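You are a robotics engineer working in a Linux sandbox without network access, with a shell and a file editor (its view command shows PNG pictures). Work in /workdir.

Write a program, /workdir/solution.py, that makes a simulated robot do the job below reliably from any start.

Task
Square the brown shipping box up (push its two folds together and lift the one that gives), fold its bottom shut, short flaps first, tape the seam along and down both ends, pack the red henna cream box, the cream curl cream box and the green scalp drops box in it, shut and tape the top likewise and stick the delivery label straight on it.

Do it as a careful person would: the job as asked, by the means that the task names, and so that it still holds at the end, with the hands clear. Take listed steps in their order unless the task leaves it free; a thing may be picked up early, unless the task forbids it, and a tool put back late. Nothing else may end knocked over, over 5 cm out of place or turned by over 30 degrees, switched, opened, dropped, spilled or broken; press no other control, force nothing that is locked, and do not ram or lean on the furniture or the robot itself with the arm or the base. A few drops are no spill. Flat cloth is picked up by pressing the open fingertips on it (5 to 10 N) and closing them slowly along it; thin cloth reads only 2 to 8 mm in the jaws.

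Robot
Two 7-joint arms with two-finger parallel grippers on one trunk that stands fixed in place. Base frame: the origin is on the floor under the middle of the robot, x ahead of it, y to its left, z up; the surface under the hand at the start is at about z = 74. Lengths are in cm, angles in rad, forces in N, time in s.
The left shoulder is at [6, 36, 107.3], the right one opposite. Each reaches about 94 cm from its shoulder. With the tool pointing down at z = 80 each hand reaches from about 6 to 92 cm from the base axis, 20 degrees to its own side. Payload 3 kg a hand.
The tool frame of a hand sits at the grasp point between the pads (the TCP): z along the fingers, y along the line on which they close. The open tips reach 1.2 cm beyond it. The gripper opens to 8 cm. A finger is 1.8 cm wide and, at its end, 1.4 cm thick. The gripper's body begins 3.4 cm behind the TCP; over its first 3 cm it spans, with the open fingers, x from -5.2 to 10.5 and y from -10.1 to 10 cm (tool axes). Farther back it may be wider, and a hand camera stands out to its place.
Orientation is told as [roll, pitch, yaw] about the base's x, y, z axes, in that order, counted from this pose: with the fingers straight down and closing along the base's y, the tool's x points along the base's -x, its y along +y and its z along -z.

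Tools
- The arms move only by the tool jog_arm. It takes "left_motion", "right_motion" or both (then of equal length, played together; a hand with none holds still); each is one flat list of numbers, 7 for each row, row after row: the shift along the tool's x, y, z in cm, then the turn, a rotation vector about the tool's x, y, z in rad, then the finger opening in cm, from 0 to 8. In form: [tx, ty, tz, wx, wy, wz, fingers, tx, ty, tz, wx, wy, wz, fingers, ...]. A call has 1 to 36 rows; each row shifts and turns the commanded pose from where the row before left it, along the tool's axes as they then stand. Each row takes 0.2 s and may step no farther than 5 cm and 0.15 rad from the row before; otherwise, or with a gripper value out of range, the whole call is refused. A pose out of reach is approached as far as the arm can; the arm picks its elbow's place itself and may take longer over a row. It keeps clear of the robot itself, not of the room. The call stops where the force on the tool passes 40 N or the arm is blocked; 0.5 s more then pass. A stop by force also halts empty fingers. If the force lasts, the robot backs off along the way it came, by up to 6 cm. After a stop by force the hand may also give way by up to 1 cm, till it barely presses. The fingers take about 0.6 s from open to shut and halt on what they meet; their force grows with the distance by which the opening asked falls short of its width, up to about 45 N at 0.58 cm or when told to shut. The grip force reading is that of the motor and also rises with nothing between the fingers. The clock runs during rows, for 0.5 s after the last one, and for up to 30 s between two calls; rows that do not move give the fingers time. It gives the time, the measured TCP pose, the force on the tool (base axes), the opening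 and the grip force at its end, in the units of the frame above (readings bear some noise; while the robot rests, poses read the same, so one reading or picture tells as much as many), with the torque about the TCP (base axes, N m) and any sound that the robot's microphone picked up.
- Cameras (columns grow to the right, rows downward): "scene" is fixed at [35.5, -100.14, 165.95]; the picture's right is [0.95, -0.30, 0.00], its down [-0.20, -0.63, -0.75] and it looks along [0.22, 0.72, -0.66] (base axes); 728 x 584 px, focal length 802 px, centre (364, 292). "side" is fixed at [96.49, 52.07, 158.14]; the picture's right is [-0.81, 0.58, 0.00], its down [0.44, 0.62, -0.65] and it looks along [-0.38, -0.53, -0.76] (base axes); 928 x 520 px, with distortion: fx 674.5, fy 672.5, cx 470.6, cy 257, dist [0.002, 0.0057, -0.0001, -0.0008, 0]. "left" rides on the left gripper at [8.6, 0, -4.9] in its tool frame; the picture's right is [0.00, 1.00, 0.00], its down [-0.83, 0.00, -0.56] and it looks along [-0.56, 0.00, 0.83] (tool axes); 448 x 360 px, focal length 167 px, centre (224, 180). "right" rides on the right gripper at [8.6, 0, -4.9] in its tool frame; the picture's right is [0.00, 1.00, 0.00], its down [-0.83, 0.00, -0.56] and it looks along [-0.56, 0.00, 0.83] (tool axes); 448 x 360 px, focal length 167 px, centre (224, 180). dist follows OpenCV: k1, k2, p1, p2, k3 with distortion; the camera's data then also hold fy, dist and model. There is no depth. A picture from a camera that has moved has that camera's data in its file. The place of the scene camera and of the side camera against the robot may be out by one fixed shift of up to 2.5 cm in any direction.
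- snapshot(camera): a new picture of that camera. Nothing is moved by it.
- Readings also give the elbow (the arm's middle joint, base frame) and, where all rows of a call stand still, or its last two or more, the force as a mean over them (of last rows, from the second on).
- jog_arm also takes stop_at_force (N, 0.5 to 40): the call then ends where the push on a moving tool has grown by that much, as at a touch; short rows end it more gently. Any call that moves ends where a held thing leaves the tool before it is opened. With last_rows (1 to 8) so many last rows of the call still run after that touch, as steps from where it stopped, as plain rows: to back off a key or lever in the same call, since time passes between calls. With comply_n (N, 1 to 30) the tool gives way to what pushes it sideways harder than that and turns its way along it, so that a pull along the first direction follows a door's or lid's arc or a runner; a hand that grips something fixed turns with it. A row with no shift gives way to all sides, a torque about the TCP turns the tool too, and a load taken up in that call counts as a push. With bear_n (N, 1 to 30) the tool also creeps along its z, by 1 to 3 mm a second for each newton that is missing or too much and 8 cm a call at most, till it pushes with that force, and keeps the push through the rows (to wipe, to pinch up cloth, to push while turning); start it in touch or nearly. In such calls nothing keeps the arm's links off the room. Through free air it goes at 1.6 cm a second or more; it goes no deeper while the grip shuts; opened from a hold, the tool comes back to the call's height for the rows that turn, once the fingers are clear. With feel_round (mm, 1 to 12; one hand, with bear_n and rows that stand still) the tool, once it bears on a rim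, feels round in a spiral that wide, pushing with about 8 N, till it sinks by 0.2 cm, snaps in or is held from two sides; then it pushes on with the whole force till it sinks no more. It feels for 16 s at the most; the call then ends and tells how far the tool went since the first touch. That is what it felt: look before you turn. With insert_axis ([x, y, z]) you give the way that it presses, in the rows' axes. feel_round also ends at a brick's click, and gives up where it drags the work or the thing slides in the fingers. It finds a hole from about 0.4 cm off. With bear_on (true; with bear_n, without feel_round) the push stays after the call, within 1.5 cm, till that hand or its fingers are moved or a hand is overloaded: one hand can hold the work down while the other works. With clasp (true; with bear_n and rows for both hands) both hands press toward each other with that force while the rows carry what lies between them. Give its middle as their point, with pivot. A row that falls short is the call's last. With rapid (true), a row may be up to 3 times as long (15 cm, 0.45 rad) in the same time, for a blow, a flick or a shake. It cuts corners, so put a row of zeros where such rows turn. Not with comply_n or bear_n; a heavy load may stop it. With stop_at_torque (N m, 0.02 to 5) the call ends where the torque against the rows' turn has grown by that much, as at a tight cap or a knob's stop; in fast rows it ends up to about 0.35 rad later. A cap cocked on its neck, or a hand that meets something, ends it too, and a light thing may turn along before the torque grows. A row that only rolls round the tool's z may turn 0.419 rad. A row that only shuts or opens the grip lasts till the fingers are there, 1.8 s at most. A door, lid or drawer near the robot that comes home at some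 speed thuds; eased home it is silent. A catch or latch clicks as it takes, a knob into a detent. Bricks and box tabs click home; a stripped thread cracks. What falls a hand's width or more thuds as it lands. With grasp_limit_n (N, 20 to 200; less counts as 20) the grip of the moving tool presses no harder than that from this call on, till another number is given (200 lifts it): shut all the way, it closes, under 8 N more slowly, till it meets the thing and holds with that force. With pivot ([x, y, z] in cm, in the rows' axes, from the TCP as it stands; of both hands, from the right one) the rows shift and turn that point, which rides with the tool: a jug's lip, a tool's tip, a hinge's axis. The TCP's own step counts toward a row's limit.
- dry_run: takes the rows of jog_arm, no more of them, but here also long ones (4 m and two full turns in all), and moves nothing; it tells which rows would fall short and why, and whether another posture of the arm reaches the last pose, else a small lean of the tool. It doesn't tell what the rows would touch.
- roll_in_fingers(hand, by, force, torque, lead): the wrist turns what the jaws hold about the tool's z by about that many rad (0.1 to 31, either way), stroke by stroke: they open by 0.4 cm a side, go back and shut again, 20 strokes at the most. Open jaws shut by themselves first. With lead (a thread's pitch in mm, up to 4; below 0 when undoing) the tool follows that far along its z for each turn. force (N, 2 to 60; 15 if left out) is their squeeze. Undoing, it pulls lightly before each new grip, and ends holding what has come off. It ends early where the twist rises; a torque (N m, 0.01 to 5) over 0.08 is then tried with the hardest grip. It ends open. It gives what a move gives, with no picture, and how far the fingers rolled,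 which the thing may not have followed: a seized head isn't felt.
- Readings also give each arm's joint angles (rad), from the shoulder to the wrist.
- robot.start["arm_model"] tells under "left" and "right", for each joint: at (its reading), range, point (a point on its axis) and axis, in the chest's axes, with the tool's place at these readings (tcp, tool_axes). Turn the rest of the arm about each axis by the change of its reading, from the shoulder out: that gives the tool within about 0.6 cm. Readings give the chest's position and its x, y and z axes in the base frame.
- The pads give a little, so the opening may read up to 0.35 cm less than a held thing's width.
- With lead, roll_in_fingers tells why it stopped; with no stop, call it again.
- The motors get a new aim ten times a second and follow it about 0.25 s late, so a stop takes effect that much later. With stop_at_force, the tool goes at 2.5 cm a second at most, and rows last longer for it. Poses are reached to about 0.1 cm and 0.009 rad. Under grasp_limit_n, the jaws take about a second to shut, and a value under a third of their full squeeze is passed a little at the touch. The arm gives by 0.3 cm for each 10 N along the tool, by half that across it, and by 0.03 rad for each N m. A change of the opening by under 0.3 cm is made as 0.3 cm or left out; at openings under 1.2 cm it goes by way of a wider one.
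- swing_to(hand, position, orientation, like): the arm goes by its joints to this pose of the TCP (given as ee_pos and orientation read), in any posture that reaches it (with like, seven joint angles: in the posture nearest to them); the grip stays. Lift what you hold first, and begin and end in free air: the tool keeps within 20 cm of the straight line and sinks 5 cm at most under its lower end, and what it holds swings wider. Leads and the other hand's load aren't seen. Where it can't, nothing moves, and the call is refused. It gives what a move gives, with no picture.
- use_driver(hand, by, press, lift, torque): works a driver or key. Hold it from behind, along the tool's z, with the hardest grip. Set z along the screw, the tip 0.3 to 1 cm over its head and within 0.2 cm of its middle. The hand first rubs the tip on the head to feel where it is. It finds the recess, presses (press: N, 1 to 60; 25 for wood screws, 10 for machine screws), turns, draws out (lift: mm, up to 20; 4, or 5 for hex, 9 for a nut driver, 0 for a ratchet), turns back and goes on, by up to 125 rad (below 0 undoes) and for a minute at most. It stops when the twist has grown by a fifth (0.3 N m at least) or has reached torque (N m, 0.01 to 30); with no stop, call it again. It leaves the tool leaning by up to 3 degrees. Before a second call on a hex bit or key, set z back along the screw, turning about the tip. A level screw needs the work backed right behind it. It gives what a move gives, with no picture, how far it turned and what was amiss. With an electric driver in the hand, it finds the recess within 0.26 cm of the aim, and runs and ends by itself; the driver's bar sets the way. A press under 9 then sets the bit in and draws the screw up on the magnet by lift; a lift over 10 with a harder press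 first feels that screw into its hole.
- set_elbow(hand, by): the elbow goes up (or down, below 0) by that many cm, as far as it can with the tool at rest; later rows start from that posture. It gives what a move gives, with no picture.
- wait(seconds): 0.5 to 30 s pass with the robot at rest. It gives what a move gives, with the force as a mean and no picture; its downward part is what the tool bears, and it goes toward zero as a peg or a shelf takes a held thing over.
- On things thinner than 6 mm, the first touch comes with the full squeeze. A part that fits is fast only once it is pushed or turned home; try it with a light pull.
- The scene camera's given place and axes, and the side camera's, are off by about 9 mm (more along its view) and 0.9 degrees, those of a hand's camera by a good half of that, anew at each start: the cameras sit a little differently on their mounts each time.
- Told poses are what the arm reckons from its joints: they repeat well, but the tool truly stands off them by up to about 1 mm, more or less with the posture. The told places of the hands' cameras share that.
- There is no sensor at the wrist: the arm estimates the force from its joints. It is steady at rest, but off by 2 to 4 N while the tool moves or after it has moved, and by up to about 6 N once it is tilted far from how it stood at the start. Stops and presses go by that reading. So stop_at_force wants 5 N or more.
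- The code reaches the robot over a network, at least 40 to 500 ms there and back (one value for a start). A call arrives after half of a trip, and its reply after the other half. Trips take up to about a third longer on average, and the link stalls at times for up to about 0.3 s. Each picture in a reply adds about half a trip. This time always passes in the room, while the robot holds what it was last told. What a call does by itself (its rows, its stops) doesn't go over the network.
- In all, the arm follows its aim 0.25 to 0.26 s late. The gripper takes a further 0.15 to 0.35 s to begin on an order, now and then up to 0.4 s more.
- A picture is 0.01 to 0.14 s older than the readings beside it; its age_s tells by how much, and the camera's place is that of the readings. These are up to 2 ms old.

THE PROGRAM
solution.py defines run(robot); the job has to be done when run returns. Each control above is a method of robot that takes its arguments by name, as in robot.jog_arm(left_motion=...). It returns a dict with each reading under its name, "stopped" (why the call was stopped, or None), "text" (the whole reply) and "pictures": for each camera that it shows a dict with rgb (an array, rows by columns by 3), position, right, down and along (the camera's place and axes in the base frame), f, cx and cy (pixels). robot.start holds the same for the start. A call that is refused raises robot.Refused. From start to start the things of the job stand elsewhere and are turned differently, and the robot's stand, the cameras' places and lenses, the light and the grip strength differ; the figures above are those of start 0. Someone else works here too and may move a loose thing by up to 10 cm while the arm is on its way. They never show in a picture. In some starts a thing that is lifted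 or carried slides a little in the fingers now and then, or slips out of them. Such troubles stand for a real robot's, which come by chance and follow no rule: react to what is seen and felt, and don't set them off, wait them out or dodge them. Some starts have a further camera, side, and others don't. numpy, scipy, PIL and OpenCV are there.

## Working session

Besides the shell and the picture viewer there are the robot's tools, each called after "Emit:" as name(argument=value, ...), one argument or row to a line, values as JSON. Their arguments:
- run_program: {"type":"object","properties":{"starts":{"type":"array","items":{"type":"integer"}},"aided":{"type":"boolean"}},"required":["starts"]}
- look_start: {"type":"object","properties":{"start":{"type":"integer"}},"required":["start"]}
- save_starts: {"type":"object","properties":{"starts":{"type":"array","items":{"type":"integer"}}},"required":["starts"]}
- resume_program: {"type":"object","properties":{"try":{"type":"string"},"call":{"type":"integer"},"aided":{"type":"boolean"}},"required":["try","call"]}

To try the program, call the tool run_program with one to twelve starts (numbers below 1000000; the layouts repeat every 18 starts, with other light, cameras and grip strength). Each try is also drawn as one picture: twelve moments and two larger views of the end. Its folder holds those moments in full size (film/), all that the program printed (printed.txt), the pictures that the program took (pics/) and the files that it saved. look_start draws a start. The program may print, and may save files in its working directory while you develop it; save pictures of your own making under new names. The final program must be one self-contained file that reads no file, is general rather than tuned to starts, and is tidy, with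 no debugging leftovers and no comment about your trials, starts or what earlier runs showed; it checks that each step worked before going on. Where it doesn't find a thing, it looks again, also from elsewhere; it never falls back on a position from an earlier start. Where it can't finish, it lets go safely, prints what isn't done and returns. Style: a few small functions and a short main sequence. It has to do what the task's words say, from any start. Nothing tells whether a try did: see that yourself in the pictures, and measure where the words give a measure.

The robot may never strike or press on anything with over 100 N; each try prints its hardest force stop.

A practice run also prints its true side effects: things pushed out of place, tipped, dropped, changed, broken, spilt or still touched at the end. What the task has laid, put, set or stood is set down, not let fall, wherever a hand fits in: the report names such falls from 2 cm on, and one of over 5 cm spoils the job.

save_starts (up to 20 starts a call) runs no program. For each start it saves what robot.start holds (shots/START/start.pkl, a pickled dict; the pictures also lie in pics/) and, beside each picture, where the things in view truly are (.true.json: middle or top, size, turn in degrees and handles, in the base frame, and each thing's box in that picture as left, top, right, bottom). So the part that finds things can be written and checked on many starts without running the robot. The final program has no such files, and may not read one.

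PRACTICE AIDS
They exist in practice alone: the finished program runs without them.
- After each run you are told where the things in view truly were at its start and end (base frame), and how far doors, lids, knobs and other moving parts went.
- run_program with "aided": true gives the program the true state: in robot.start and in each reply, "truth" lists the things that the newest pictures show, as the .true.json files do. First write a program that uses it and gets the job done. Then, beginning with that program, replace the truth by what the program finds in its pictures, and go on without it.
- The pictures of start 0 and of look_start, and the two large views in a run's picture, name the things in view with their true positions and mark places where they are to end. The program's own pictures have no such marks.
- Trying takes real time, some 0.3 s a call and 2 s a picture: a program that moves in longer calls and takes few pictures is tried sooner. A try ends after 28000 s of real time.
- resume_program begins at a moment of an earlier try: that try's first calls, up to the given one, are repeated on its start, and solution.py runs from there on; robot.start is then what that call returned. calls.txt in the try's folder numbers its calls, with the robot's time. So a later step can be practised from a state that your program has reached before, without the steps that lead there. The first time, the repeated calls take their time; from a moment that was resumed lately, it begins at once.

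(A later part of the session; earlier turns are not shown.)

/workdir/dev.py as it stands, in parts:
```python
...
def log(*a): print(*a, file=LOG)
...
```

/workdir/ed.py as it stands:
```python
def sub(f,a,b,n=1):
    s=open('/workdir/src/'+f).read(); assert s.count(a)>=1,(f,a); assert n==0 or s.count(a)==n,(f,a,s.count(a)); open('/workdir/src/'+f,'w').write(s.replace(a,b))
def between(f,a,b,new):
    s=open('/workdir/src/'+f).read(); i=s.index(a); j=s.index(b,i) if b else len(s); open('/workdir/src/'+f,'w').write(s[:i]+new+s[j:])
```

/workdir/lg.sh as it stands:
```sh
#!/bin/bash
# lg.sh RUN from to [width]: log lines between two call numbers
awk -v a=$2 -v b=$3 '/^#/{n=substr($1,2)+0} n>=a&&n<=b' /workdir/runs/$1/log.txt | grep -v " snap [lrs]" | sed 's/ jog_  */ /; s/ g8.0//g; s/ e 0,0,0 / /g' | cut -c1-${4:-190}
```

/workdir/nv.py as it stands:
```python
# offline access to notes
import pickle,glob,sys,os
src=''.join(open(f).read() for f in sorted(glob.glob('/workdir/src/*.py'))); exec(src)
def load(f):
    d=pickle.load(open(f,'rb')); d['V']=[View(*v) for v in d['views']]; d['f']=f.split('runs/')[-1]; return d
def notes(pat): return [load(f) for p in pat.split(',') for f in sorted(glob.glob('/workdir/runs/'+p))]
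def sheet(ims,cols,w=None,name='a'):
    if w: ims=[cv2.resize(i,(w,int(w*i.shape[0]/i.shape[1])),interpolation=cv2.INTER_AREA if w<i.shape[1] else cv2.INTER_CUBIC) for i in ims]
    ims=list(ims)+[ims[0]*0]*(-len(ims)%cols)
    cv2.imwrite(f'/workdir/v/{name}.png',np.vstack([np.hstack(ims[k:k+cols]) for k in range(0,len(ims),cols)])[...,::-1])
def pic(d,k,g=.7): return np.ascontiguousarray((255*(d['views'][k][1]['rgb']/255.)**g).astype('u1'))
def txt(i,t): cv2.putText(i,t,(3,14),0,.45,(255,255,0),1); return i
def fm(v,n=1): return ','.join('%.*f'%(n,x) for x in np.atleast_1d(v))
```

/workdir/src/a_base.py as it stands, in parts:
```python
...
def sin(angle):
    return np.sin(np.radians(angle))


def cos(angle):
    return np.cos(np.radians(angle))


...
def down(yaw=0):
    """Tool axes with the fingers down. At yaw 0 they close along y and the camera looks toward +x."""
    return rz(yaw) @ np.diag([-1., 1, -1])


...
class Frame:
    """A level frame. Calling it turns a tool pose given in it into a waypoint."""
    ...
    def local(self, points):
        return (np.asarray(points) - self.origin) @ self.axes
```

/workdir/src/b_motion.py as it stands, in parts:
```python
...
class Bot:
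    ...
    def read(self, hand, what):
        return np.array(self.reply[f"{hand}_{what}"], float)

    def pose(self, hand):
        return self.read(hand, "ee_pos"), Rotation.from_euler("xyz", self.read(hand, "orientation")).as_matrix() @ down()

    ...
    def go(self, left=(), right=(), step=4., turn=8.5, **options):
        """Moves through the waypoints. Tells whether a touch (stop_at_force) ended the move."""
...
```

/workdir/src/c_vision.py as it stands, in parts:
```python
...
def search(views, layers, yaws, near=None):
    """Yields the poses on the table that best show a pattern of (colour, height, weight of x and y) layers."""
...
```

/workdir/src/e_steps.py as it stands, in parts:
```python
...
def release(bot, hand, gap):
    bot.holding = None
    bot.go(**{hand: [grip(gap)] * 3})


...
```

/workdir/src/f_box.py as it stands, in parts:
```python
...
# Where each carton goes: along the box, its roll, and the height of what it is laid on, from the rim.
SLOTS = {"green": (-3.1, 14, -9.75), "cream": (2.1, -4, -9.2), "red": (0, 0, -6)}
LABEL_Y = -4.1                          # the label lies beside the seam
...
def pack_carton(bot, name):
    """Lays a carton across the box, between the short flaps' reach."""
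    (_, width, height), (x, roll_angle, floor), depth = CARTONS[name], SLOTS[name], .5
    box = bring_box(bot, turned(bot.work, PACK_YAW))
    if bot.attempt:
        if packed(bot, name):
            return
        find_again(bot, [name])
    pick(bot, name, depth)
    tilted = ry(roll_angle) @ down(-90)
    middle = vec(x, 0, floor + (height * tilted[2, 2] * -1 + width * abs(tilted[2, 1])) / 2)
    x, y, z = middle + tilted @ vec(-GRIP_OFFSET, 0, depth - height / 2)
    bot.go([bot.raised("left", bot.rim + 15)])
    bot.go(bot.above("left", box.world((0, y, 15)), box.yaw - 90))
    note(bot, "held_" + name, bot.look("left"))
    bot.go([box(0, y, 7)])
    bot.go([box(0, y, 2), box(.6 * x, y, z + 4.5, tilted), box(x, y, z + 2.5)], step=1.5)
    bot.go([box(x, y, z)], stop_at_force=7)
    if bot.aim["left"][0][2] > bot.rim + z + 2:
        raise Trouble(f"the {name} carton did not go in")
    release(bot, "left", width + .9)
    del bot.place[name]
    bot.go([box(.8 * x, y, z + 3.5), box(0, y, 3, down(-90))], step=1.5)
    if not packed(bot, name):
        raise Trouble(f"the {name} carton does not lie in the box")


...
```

View /workdir/v/a.png

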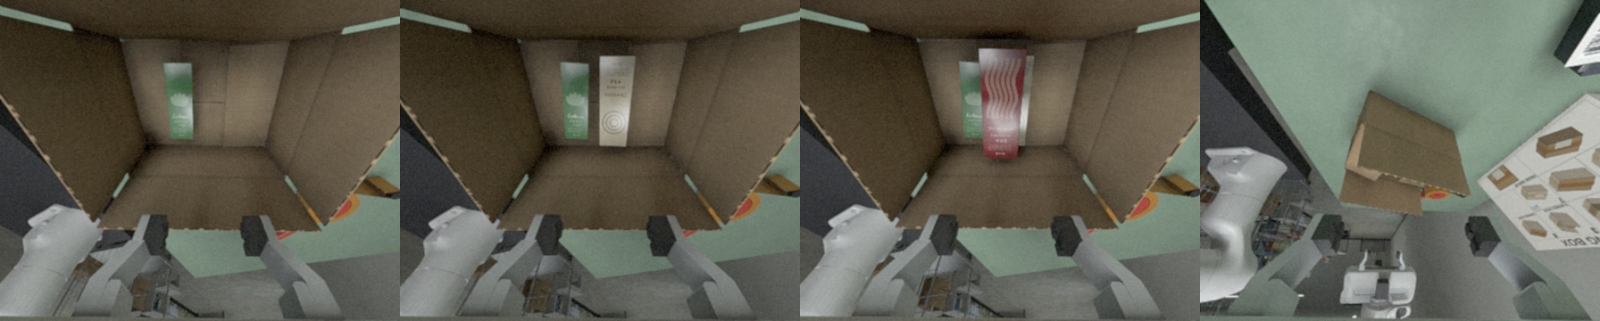

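```bash
cd /workdir; ./lg.sh 089_start99 191 213 190 | grep "pack_carton\|    box" | sed 's/(the readings.*stop)//; s/pack_carton://'; python3 - <<'E'
exec(open('/workdir/nv.py').read())
import collections
o=collections.defaultdict(list)
for d in notes('08[269]_*/n*_packed*'):
    b=d['true']['box']; F=Frame(*b[:3]); P={k.split()[0]:F.local(t['centre']) for k,t in d['truth'].items() if k.endswith(('cream box','drops box'))}
    ins={k:p for k,p in P.items() if abs(p[0])<12 and abs(p[1])<8}
    s=' '.join('%s%.1f'%(k[0],p[0]) for k,p in sorted(ins.items()))
    r=d['f'].split('/')[0]
    if s and s not in o[r]: o[r].append(s)
for r,v in o.items(): print(r,' | '.join(v[:1]+v[-1:]))
E
```

```text
    box 84.25 54.9,-14.8,-20.3,-3.8,-0.2,1.4,0.9,-0.1 q0.71 err -0.2,0.3,0.7,-1.5
#205 1255 |l 52.6,29.3,99.2 e -0.1,0,-0.1 F 0,-2,-3 g3.7/18 H 2.7,0,1.2 t0 || W=88 B 52.3,-23.3,79.2 y159 t90
#206 1256 |l 53.9,-17.2,99.2 e -0.1,0.1,-0.1 F 0,1,-4 g3.7/18 H 2.8,0,1.3 t0 || W=88 rb=91 B 52.3,-23.3,79.2 y159 t90
#208 1258 |l 53.8,-17.2,91.1 e -0.2,0.1,-0.1 F 1,0,-2 g3.7/17 H 2.7,0,1.2 t0
#209 1259 |l 51.1,-16.2,80.3 e -0.2,0.1,-0.2 F 0,0,-3 g3.7/18 H 2.7,0,1.3 t14 || W=88 B 52.2,-23.3,79.2 y159 t90
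#210 1260 |l 51.2,-16.2,77.9 e -0.2,0.1,-0.1 F -1,-1,-1 g3.7/18 H 2.8,0,1.2 t14
#211 1263 |l 51.2,-16.2,77.9 e -0.2,0.1,-0.1 F -1,-1,0 g4.7
#212 1265 |l 53.7,-17.2,87.1 e -0.3,0,-0.1 F 2,2,-2 g4.7 || W=88 B 52.2,-23.2,79.2 y159 t90
082_start54 g-3.2 | c2.4 g-3.2 r-0.3
082_start58 g-3.0 | c2.4 g-3.5 r-0.1
082_start59 g-3.0 | c2.4 g-3.0 r-0.0
082_start61 g-3.2 | c2.3 g-3.2 r0.1
082_start65 g-3.2 | c2.1 g-3.3 r-0.1
082_start69 g-3.3 | c2.3 g-3.3 r-0.1
082_start70 g-3.3 | c2.3 g-3.3 r0.0
086_start13 g-3.3 | c2.3 g-3.4 r-0.1
086_start65 g-3.5 | c2.3 g-3.8 r-0.0
086_start75 g-3.0 | c2.3 g-3.4 r-0.0
086_start80 g-3.3 | c2.3 g-3.3 r0.0
086_start82 g-3.2 | c2.4 g-3.2 r-0.1
086_start84 g-3.9 | c2.1 g-4.1 r0.0
089_start73 g-3.2 | c2.3 g-3.3 r-0.2
089_start74 g-3.3 | c2.2 g-3.4 r-0.2
089_start78 g-3.3 | c2.3 g-3.3 r0.0
089_start80 g-3.4 | c2.5 g-3.4 r0.0
089_start82 g-2.9 | c2.3 g-3.0 r-0.0
089_start89 g-3.1 | c2.4 g-3.2 r-0.2
089_start90 g-3.3 | c2.4 g-3.3 r-0.1
089_start99 g-3.9 | c1.8 g-4.4 r-0.2
```

```bash
cd /workdir; python3 - <<'E'
import re,glob,numpy as np
for f in sorted(glob.glob('runs/08[269]_*/log.txt')):
    t=open(f).read()
    if '== 8' not in t: continue
    s=t[t.index('== 7'):t.index('== 8')].split('\n')
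    b=[l for l in s if l.startswith('    box')][-1]; er=np.array(b.split('err ')[1].split(','),float); yaw=np.radians(float(b.split()[2].split(',')[2])); u=np.array([np.cos(yaw),np.sin(yaw)])
    pc=[l for l in s if 'pack_carton' in l and l.startswith('#') and ' H ' in l][-1]
    e=np.array(re.search(r' e (\S+)',pc).group(1).split(','),float); H=re.search(r' H (\S+)',pc).group(1)
    p=[l for l in s if l.startswith('    packed')][-1].split()[1]
    print(f[5:16],'vis %.2f trk %.2f'%(er[:2]@u,e[:2]@u),'skew',er[3],H,'meas',p,'stop' if 'stopped' in pc else '')
E
```

```text
082_start54 vis 0.03 trk 0.03 skew -0.4 2.8,0,1.2 meas -3.1,0 
082_start58 vis 0.06 trk 0.22 skew -0.3 2.9,-0.1,1.5 meas -2.9,0.2 
082_start59 vis 0.00 trk 0.22 skew -0.3 2.5,0,1.5 meas -2.8,-0.2 
082_start61 vis -0.04 trk 0.09 skew -0.1 2.6,0,1.3 meas -3.0,0 
082_start65 vis -0.03 trk -0.06 skew -1.0 2.4,0,1.4 meas -3.0,-0.2 
082_start69 vis -0.03 trk -0.06 skew -1.2 2.8,0,1.4 meas -3.1,-0.1 
082_start70 vis 0.00 trk -0.13 skew -0.7 2.7,0,1.3 meas -3.2,0 
086_start13 vis 0.00 trk 0.00 skew 0.3 2.6,0,1.4 meas -3.1,0 
086_start65 vis -0.17 trk -0.09 skew -0.6 2.5,0,1.4 meas -3.1,-0.1 
086_start75 vis 0.09 trk 0.16 skew 0.4 2.9,0,1.5 meas -2.9,0.1 
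086_start80 vis 0.00 trk -0.06 skew 0.4 3.0,0.1,1.3 meas -3.1,0 
086_start82 vis 0.09 trk -0.09 skew -0.6 2.7,0,1.3 meas -3.0,-0.2 
086_start84 vis 0.02 trk -0.24 skew -0.8 2.7,0,1.2 meas -3.8,-1.7 
089_start73 vis -0.03 trk 0.06 skew -0.1 2.8,0,1.4 meas -3.1,0.1 
089_start74 vis 0.00 trk -0.16 skew -0.3 2.9,0,1.3 meas -3.1,0.1 
089_start78 vis 0.19 trk -0.12 skew -0.2 2.7,0,1.3 meas -3.3,0 
089_start80 vis 0.00 trk -0.19 skew -0.3 2.9,0.1,1.3 meas -3.1,0.1 
089_start82 vis 0.09 trk 0.38 skew -0.3 2.9,0,1.4 meas -2.7,0.3 
089_start89 vis 0.06 trk 0.13 skew 0.0 2.8,0,1.3 meas -3.0,0.1 
089_start90 vis 0.03 trk -0.16 skew -0.7 2.9,0,1.4 meas -3.2,0 
089_start99 vis -0.29 trk -0.22 skew -1.5 2.8,0,1.2 meas -3.8,-1.4 
```

```bash
cd /workdir; python3 - <<'E'
exec(open('ed.py').read())
sub('f_box.py','"green": (-3.1, 14, -9.75)','"green": (-2.85, 14, -9.75)')
sub('f_box.py','''    bot.go([box(0, y, 7)])
''','''    bot.go([box(0, y, 7)])
    box.origin[:2] += (bot.aim["left"][0] - bot.pose("left")[0])[:2]        # makes up for what the arm falls short by
''')
sub('f_box.py','''    release(bot, "left", width + .9)
    del bot.place[name]
    bot.go([box(.8 * x, y, z + 3.5), box(0, y, 3, down(-90))], step=1.5)''','''    release(bot, "left", width + .8)
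    del bot.place[name]
    bot.go([box(*(x, y, z) - 3.5 * tilted[:, 2]), box(0, y, 3, down(-90))], step=1.5)''')
E
c='s/(the readings.*stop)//; s/F changed by as much as was asked/TOUCH/'; ./lg.sh 089_start74 85 91 200 | sed "$c"; grep "fit \(red\|cream\|green\)" runs/089_start74/log.txt | awk '/./{a[$2]=$3} NR==99{exit} END{for(k in a)print k,a[k]}' >/dev/null; ./lg.sh 089_start74 104 107 200 | sed "$c"; echo; ./lg.sh 089_start80 438 442 200 | sed "$c"; echo; ./lg.sh 089_start89 209 214 200 | sed "$c"; ./lg.sh 089_start78 37 40 200 | sed "$c"; ./lg.sh 089_start80 37 40 200 | sed "$c"
```

```text
#85 bend_flap:874 |r 53.4,-16.2,87.8 e 0.1,-0.4,0.4 F -4,-12,12 g5.0 || W=97 B 56.0,-4.7,74.3 y-104 t1
#86 bend_flap:875 |r 53.4,-16.1,87.8 e 0.2,-0.4,0.4 F -4,-12,23 g5.0
#87 bend_flap:876 |l 50.2,22.9,79.5 F 0,1,1 g0.0/32 || W=99 lb=2 B 56.1,-4.4,74.2 y-104 t0
#88 bend_flap:877 |l 50.2,22.8,79.0 e 0.1,0.3,1.5 F 0,1,3 g0.0/32 !! stopped in row 1 (left hand): TOUCH
#89 square_up:912 |r 48.3,-35.1,90.3 e -0.2,-0.3,-0.7 F 1,0,0 g5.0 || W=40 B 56.0,-4.3,74.2 y-104 t0
XX bend_flap:878 <- square_up:910 Trouble('something lies beside the flap')
#91 let_go:1349 |l 50.2,22.8,83.9 e 0,0,-0.1 F 2,1,-2 g0.0/32 |r 48.3,-35.1,95.3 e -0.1,-0.2,-0.7 F 1,1,0 g5.0
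#104 bend_flap:875 |r 53.3,-15.8,87.6 e 0,-0.2,0.2 F -4,-10,23 g5.0 || W=100 B 55.9,-4.7,74.5 y-104 t1
#105 bend_flap:876 |l 49.9,23.2,79.4 e -0.1,0.2,-0.1 F -0,0,0 g0.0 || W=101 lb=2 B 55.9,-4.6,74.2 y-103 t0
#106 bend_flap:877 |l 49.9,23.1,79.0 e 0,0.5,1.5 F 0,1,2 g0.0 !! stopped in row 1 (left hand): TOUCH
#107 square_up:912 |r 48.4,-35.0,90.2 e -0.3,-0.3,-0.8 F 0,2,0 g5.0 || W=44 B 55.8,-4.6,74.2 y-103 t0
XX bend_flap:878 <- square_up:910 Trouble('something lies beside the flap')

#438 stick_label:1324 |r 56.6,-21.4,86.5 e 0.1,0,0 F 1,1,1 g3.5
#439 stick_label:1325 |r 56.5,-21.4,85.7 e -0.1,0,1.2 F 1,1,1 g3.5 !! stopped in row 1 (right hand): TOUCH
#440 stick_label:1326 |r 56.6,-21.4,87.0 F 0,0,0 g3.5
#441 stick_label:1324 |r 50.1,-18.9,86.5 e 0.1,0,0 F 1,0,0 g3.5
#442 stick_label:1325 |r 50.2,-18.9,85.8 e 0.1,0,1.2 F 1,1,-1 g3.5 !! stopped in row 1 (right hand): F passed its limit at 40 N 
XX go:164 <- stick_label:1325 Trouble('stopped in row 1 (right hand): the force on the tool passed its limit at 40 N ; the commanded pose is now the measured one'

    fit green 55.6,29.2,-68.4 q1.00 err 0.03,0.01,-0.35 t0.0
#210 close_in:755 |l 56.7,26.7,84.7 e 0.1,-0.1,0.1 F -2,-1,0 g5.5
    fit green 55.6,29.2,-68.2 q0.99 err 0.03,0.01,-0.25 t0.0
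#212 pick:806 |l 56.6,26.7,79.6 e 0,-0.1,0 F -3,-1,-1 g5.5 || W=88 rb=92 B 51.3,-25.3,79.2 y161 t90
#213 pick:807 |l 56.7,26.7,77.1 e 0.1,0,0 F -2,1,0 g5.5
#214 pick:809 |l 56.6,26.7,77.1 F -1,0,0 g3.7/19 !! stopped in row 1 (left hand): F passed its limit at 40 N 
XX go:164 <- pick:809 <- pack_carton:1251 <- <lambda>:1371 Trouble('stopped in row 1 (left hand): the force on the tool passed its limit at 40 N ; the commanded p
#37 close_in:755 |l 65.1,-4.2,84.1 e 0,0,-0.1 F 0,-2,0 g6.9
    fit red 67.5,-5.2,-21.7 q1.00 err 0.02,0.05,0.33 t0.0
#39 pick:806 |l 65.1,-4.2,79.6 e 0.1,0,0 F 0,-2,0 g6.9
#40 pick:807 |l 65.1,-4.2,78.8 e 0,0,2.1 F 1,-2,0 g6.9 !! stopped in row 1 (left hand): TOUCH
XX pick:808 <- make_room:845 Trouble('the fingers did not pass the red carton')
#37 close_in:755 |l 65.9,-1.1,84.5 e -0.1,0,0.1 F 1,2,1 g6.3
    fit cream 63.5,-0.4,-15.4 q1.00 err 0.07,-0.21,-0.39 t0.0
#39 pick:806 |l 66.0,-1.2,79.9 e 0,-0.1,0.1 F 1,0,-1 g6.3
#40 pick:807 |l 66.0,-1.2,79.0 e 0,-0.1,2.1 F 1,1,1 g6.3 !! stopped in row 1 (left hand): TOUCH
XX pick:808 <- make_room:845 Trouble('the fingers did not pass the cream carton')
```

```bash
cd /workdir; c='s/(the readings.*stop)//; s/F changed by as much as was asked/TOUCH/; s/ jog_  */ /'; awk '/^== 2/{exit} /fit (red|cream|green|flat)/{a[$2]=$3} END{for(k in a)print k,a[k]}' runs/089_start74/log.txt; awk '/^== 7/{p=1} p&&/fit (red|cream|green)/&&!s[$2]++{print $2,$3,$5,$6}' runs/089_start74/log.txt; ./lg.sh 089_start89 215 219 200 | sed "$c"; grep -A60 "^#219" runs/089_start89/log.txt | grep "fit green" | head -2; for s in 78 80; do grep -A40 "^#45 " runs/089_start$s/log.txt | grep "fit \(red\|cream\)" | head -4; done
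```

```text
flat 54.0,-12.7,-104.1
red 44.3,32.6,0.5
cream 58.0,26.5,-90.0
green 70.7,22.1,2.3
green 70.6,22.0,2.4 err -0.08,-0.10,0.39
cream 58.0,26.5,-90.0 err 4.66,3.41,-12.01
red 44.3,32.6,0.6 err 0.02,0.15,-0.43
#216 let_go:1349 |l 56.6,26.7,82.1 F -2,0,-1 g3.7/19 |r 48.0,-48.0,113.0 F 0,-0,0
#217 let_go:1351 |l 56.6,26.7,108.0 e 0,-0.1,0 F -1,0,0 |r 48.0,-48.1,113.0 F 0,0,1 !! heard: thud ||  B 51.3,-25.3,79.2 y161 t90
#218 let_go:1352 swin  |l 48.0,25.0,108.0 e  F -2,-1,2
#219 let_go:1352 swin  |r 48.0,-48.0,108.0 e  F -1,1,1 || W=88 B 51.3,-25.3,79.2 y161 t90
    fit green 55.8,29.2,-73.4 q0.81 err 0.09,0.07,-0.40 t0.1
    fit green 55.8,29.2,-73.5 q0.81 err 0.09,0.07,-0.45 t0.0
    fit cream 47.5,22.1,-90.1 q0.68 err -0.03,0.17,-0.06 t0.1
    fit cream 47.5,22.1,-90.1 q0.68 err -0.03,0.17,-0.13 t0.1
    fit red 63.6,2.9,-22.9 q0.87 err 0.05,0.07,0.06 t0.1
    fit red 63.6,2.9,-23.0 q0.87 err 0.05,0.08,0.04 t0.1
    fit cream 61.4,6.6,-17.7 q0.91 err -0.01,-0.01,0.28 t0.1
    fit cream 61.4,6.6,-17.7 q0.91 err -0.01,-0.01,0.29 t0.1
    fit red 77.5,14.8,-1.9 q0.76 err 0,-0.13,0.12 t0.1
    fit red 77.5,14.8,-2.1 q0.75 err 0.05,-0.12,-0.09 t0.1
```

```bash
cd /workdir; python3 - <<'E'
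import re,glob,numpy as np,collections
ev=collections.defaultdict(list); n=0
for f in sorted(glob.glob('runs/0[678]*/log.txt')):
    t=open(f).read()
    if '== 0' not in t or '== 5' not in t: continue
    n+=1; last={}; step=0; c=0
    for l in t.split('\n'):
        if l.startswith('=='): step=int(l.split()[1])
        if l.startswith('#'):
            c=int(l.split()[0][1:]); fn=l.split()[1].split(':')[0]
            if fn=='slide' and ' e ' in l: last.pop('flat',None); last.pop(cur,None)
            if fn in('set_aside',) : last.pop(cur,None)
            if fn in('shift_box','roll','stand_up','square_up','bend_flap','let_go'): last.pop('box',None)
        if l.startswith('XX') and 'slipped' in l: last.pop(l.split("the ")[1].split()[0],None)
        m=re.match(r'    fit (red|cream|green|flat|gun|label) (\S+) q(\S+)',l)
        if m and float(m[3])>.6: k=cur=m[1]; p=np.array(m[2].split(','),float)[:2]
        elif l.startswith('    box') and 'err' in l: k='box'; p=np.array(l.split()[2].split(','),float)[:2]
        else: continue
        if step and k in last and np.linalg.norm(p-last[k])>2.2: ev[k].append('%s s%d #%d %.0f'%(f[5:16].replace('_start','/').rstrip('/'),step,c,np.linalg.norm(p-last[k])))
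        last[k]=p
print(n)
for k,v in ev.items(): print(k,len(v),'; '.join(v))
E
```

```text
36
cream 8 063/1 s8 #229 7; 063/1 s8 #232 3; 063/8 s1 #42 7; 072/38 s8 #218 9; 082/54 s8 #253 3; 086/82 s8 #251 10; 089/74 s8 #290 6; 089/80 s1 #60 7
gun 1 063/14 s5 #287 29
label 1 072/38 s12 #407 11
green 2 082/61 s7 #242 5; 086/13 s7 #283 6
red 3 086/82 s9 #296 4; 089/78 s1 #60 9; 089/89 s1 #21 6
```

```bash
cd /workdir && ls && wc -l src/*.py && cat src/a_base.py src/b_motion.py
```

```text
__pycache__
al.py
bak
bc.py
boxlib.py
bt.py
build.sh
crop.py
dev.py
dry.py
e1.py
ed.py
ex.py
ik1.py
kin.py
lay.py
lg.sh
mk.sh
nv.py
pics
pipe.py
pl.py
runs
shots
show.py
sm.sh
solution.py
src
st
start0
sv.py
t.py
tl.sh
tv.py
util.py
v
vt.py
xlib.py
   97 src/a_base.py
  110 src/b_motion.py
  259 src/c_vision.py
  184 src/d_plan.py
  297 src/e_steps.py
  382 src/f_box.py
   54 src/g_main.py
 1383 total
"""Squares up a shipping box, tapes its bottom, packs three cartons, tapes its top and labels it.

Lengths are in cm, angles in degrees, forces in N. Things are found with the two hand cameras.
"""
import itertools
import re
from contextlib import suppress

import cv2
import numpy as np
from numpy.linalg import norm
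from scipy.ndimage import distance_transform_edt, map_coordinates
from scipy.optimize import least_squares
from scipy.spatial.transform import Rotation

HANDS = ("left", "right")
SIDE = {"left": 1, "right": -1}
SHOULDER = {"left": (6, 36), "right": (6, -36)}
HOME = {"left": np.array([48., 25, 108]), "right": np.array([48., -48, 108])}
WRIST = {"left": -75, "right": 53}      # the middle of the range of yaws with the fingers down
TABLE = 74.0
CAMERA = (8.6, 0, -4.9)                 # in the tool frame
END, WALL = 12.2, 8.68                  # from the middle of the box to its end walls and long walls
UPRIGHT, ON_FLAPS = 84.25, 92.65        # the height of the box's rim
CARTONS = {"green": (11.0, 3.8, 3.6), "cream": (13.0, 4.6, 3.8), "red": (14.0, 5.2, 3.6)}
THINGS = (*CARTONS, "flat", "label", "gun")


class Trouble(Exception):
    """A step did not work."""


# ---------------------------------------------------------------- geometry

def vec(*values):
    return np.array(values, float)


def sin(angle):
    return np.sin(np.radians(angle))


def cos(angle):
    return np.cos(np.radians(angle))


def rot(rotvec):
    return Rotation.from_rotvec(rotvec).as_matrix()


def spin(before, after):
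    return Rotation.from_matrix(before.T @ after).as_rotvec()


def rx(angle):
    return rot([np.radians(angle), 0, 0])


def ry(angle):
    return rot([0, np.radians(angle), 0])


def rz(angle):
    return rot([0, 0, np.radians(angle)])


def down(yaw=0):
    """Tool axes with the fingers down. At yaw 0 they close along y and the camera looks toward +x."""
    return rz(yaw) @ np.diag([-1., 1, -1])


def wrap(angle, around=0, period=360):
    return (angle - around + period / 2) % period - period / 2 + around


def block(xs, ys, zs):
    return np.array(list(itertools.product(xs, ys, zs)), float)


class Frame:
    """A level frame. Calling it turns a tool pose given in it into a waypoint."""

    def __init__(self, x, y, yaw, z=0.):
        self.origin, self.yaw, self.axes = vec(x, y, z), yaw, rz(yaw)

    def __call__(self, x, y, z, axes=None, gap=None):
        return self.world(vec(x, y, z)), None if axes is None else self.axes @ axes, gap

    def tip(self, point, axes, part, gap=None):
        """The waypoint that brings a part of the tool to a point."""
        return self(*(vec(*point) - axes @ vec(*part)), axes, gap)

    def world(self, points):
        return self.origin + np.asarray(points) @ self.axes.T

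    def local(self, points):
        return (np.asarray(points) - self.origin) @ self.axes


# ---------------------------------------------------------------- moving and looking

def grip(gap):
    return None, None, gap


def interpolate(aims, routes, step, turn):
    """Cuts routes that are played together into poses at most step cm and turn degrees apart."""
    poses = []
    for waypoints in itertools.zip_longest(*routes.values(), fillvalue=grip(None)):
        ends = {hand: [old if new is None else new for old, new in zip(aims[hand], waypoint)]
                for hand, waypoint in zip(routes, waypoints)}
        moves = {hand: (ends[hand][0] - aims[hand][0], spin(aims[hand][1], ends[hand][1])) for hand in routes}
        count = int(max(max(norm(shift) / step, np.degrees(norm(twist)) / turn) for shift, twist in moves.values()) + .999) or 1
        poses += [{hand: (aims[hand][0] + t * shift, aims[hand][1] @ rot(t * twist), ends[hand][2])
                   for hand, (shift, twist) in moves.items()} for t in np.arange(1, count + 1) / count]
        aims = ends
    return poses


class Bot:
    """The robot, and what it has learnt of the room. A waypoint is (position, axes, gap); None keeps a value."""

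    def __init__(self, robot):
        self.robot, self.reply = robot, robot.start
        self.aim = {hand: (*self.pose(hand), 8.) for hand in HANDS}
        self.holding, self.attempt, self.gun_astray, self.sounds = None, 0, False, []
        self.colour, self.mount = {}, {hand: np.zeros(6) for hand in HANDS}
        self.place, self.rim, self.depth = {}, None, 0
        self.work = self.taping = self.zone = self.table = self.room = self.bare = None

    def read(self, hand, what):
        return np.array(self.reply[f"{hand}_{what}"], float)

    def pose(self, hand):
        return self.read(hand, "ee_pos"), Rotation.from_euler("xyz", self.read(hand, "orientation")).as_matrix() @ down()

    def take_pose(self, *hands):
        """Goes on from where the hands are, after the robot has changed their aim by itself."""
        for hand in hands:
            self.aim[hand] = (*self.pose(hand), self.aim[hand][2])

    def go(self, left=(), right=(), step=4., turn=8.5, **options):
        """Moves through the waypoints. Tells whether a touch (stop_at_force) ended the move."""
        routes = {hand: route for hand, route in zip(HANDS, (left, right)) if route}
        poses = interpolate(self.aim, routes, step, turn)
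        while poses:
            rows = {hand + "_motion": [] for hand in routes}
            for pose in poses[:36]:
                for hand, (position, axes, gap) in pose.items():
                    before, turned, _ = self.aim[hand]
                    rows[hand + "_motion"] += map(float, (*(position - before) @ turned, *spin(turned, axes), gap))
                self.aim.update(pose)
            self.reply = self.robot.jog_arm(**rows, **options)
            stop, text = self.reply["stopped"] or "", self.reply["text"]
            self.sounds += re.findall(r"\w+", " ".join(re.findall("heard: (.*)", text)))
            missed = max(norm(self.pose(hand)[0] - self.aim[hand][0]) for hand in routes)
            self.take_pose(*(HANDS if stop else routes if "out of reach" in text else ()))
            if "held thing" in stop and not self.holding:
                poses = poses[min(int(re.search(r"row (\d+)", text).group(1)), len(poses)) - 1:]
            elif "held thing" in stop:
                lost, self.holding = self.holding, None
                raise Trouble(f"the {lost} slipped out of the hand")
            elif stop and ("stop_at_force" not in options or "its limit" in stop):
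                raise Trouble(stop)
            elif stop:
                return True
            elif "out of reach" in text and missed > 2:
                raise Trouble("a pose is out of reach")
            else:
                poses = poses[36:]
            poses = interpolate(self.aim, {hand: [pose[hand] for pose in poses] for hand in routes}, step + .3, turn + .05)
        return False

    def both(self, waypoint, values, **options):
        """Moves the hands as a pair: waypoint takes the hand's side and one of the values."""
        return self.go(*[[waypoint(SIDE[hand], *value) for value in values] for hand in HANDS], **options)

    def above(self, hand, position, yaw, gap=None):
        """A route to a pose with the fingers down, or as near as the arm reaches, that turns the wrist within its range."""
        (here, axes, _), out = self.aim[hand], vec(*position[:2] - SHOULDER[hand], 0)
        position = position - out * max(1 - (8 + np.sqrt(71.9 ** 2 - (position[2] - 86.3) ** 2)) / norm(out), 0)
        now = wrap(np.degrees(np.arctan2(-axes[1, 0], -axes[0, 0])), WRIST[hand])
        return [((here + position) / 2, down((now + yaw) / 2), gap), (position, down(yaw), gap)]

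    def raised(self, hand, height):
        return vec(*self.aim[hand][0][:2], max(height, self.aim[hand][0][2])), None, None

    def swing(self, hand, position, axes, like):
        orientation = Rotation.from_matrix(axes @ down()).as_euler("xyz")
        self.reply = self.robot.swing_to(hand=hand, position=position.tolist(), orientation=orientation.tolist(), like=like)
        self.take_pose(hand)
        if self.reply["stopped"]:
            raise Trouble(self.reply["stopped"])

    def home(self, *hands):
        for hand in hands:
            self.swing(hand, HOME[hand], down(), [.2, 0, 0, 2.2, 0, .9, .1])

    def wait(self, seconds):
        self.reply = self.robot.wait(seconds=seconds)

    def picture(self, hand):
        position, axes = self.pose(hand)
        return {**self.robot.snapshot(camera=hand)["pictures"][hand], "fingertips": position + axes @ (1, 0, 1.2)}

    def look(self, *hands):
        return [View(hand, self.picture(hand), self.colour[hand], self.mount[hand]) for hand in hands]
```

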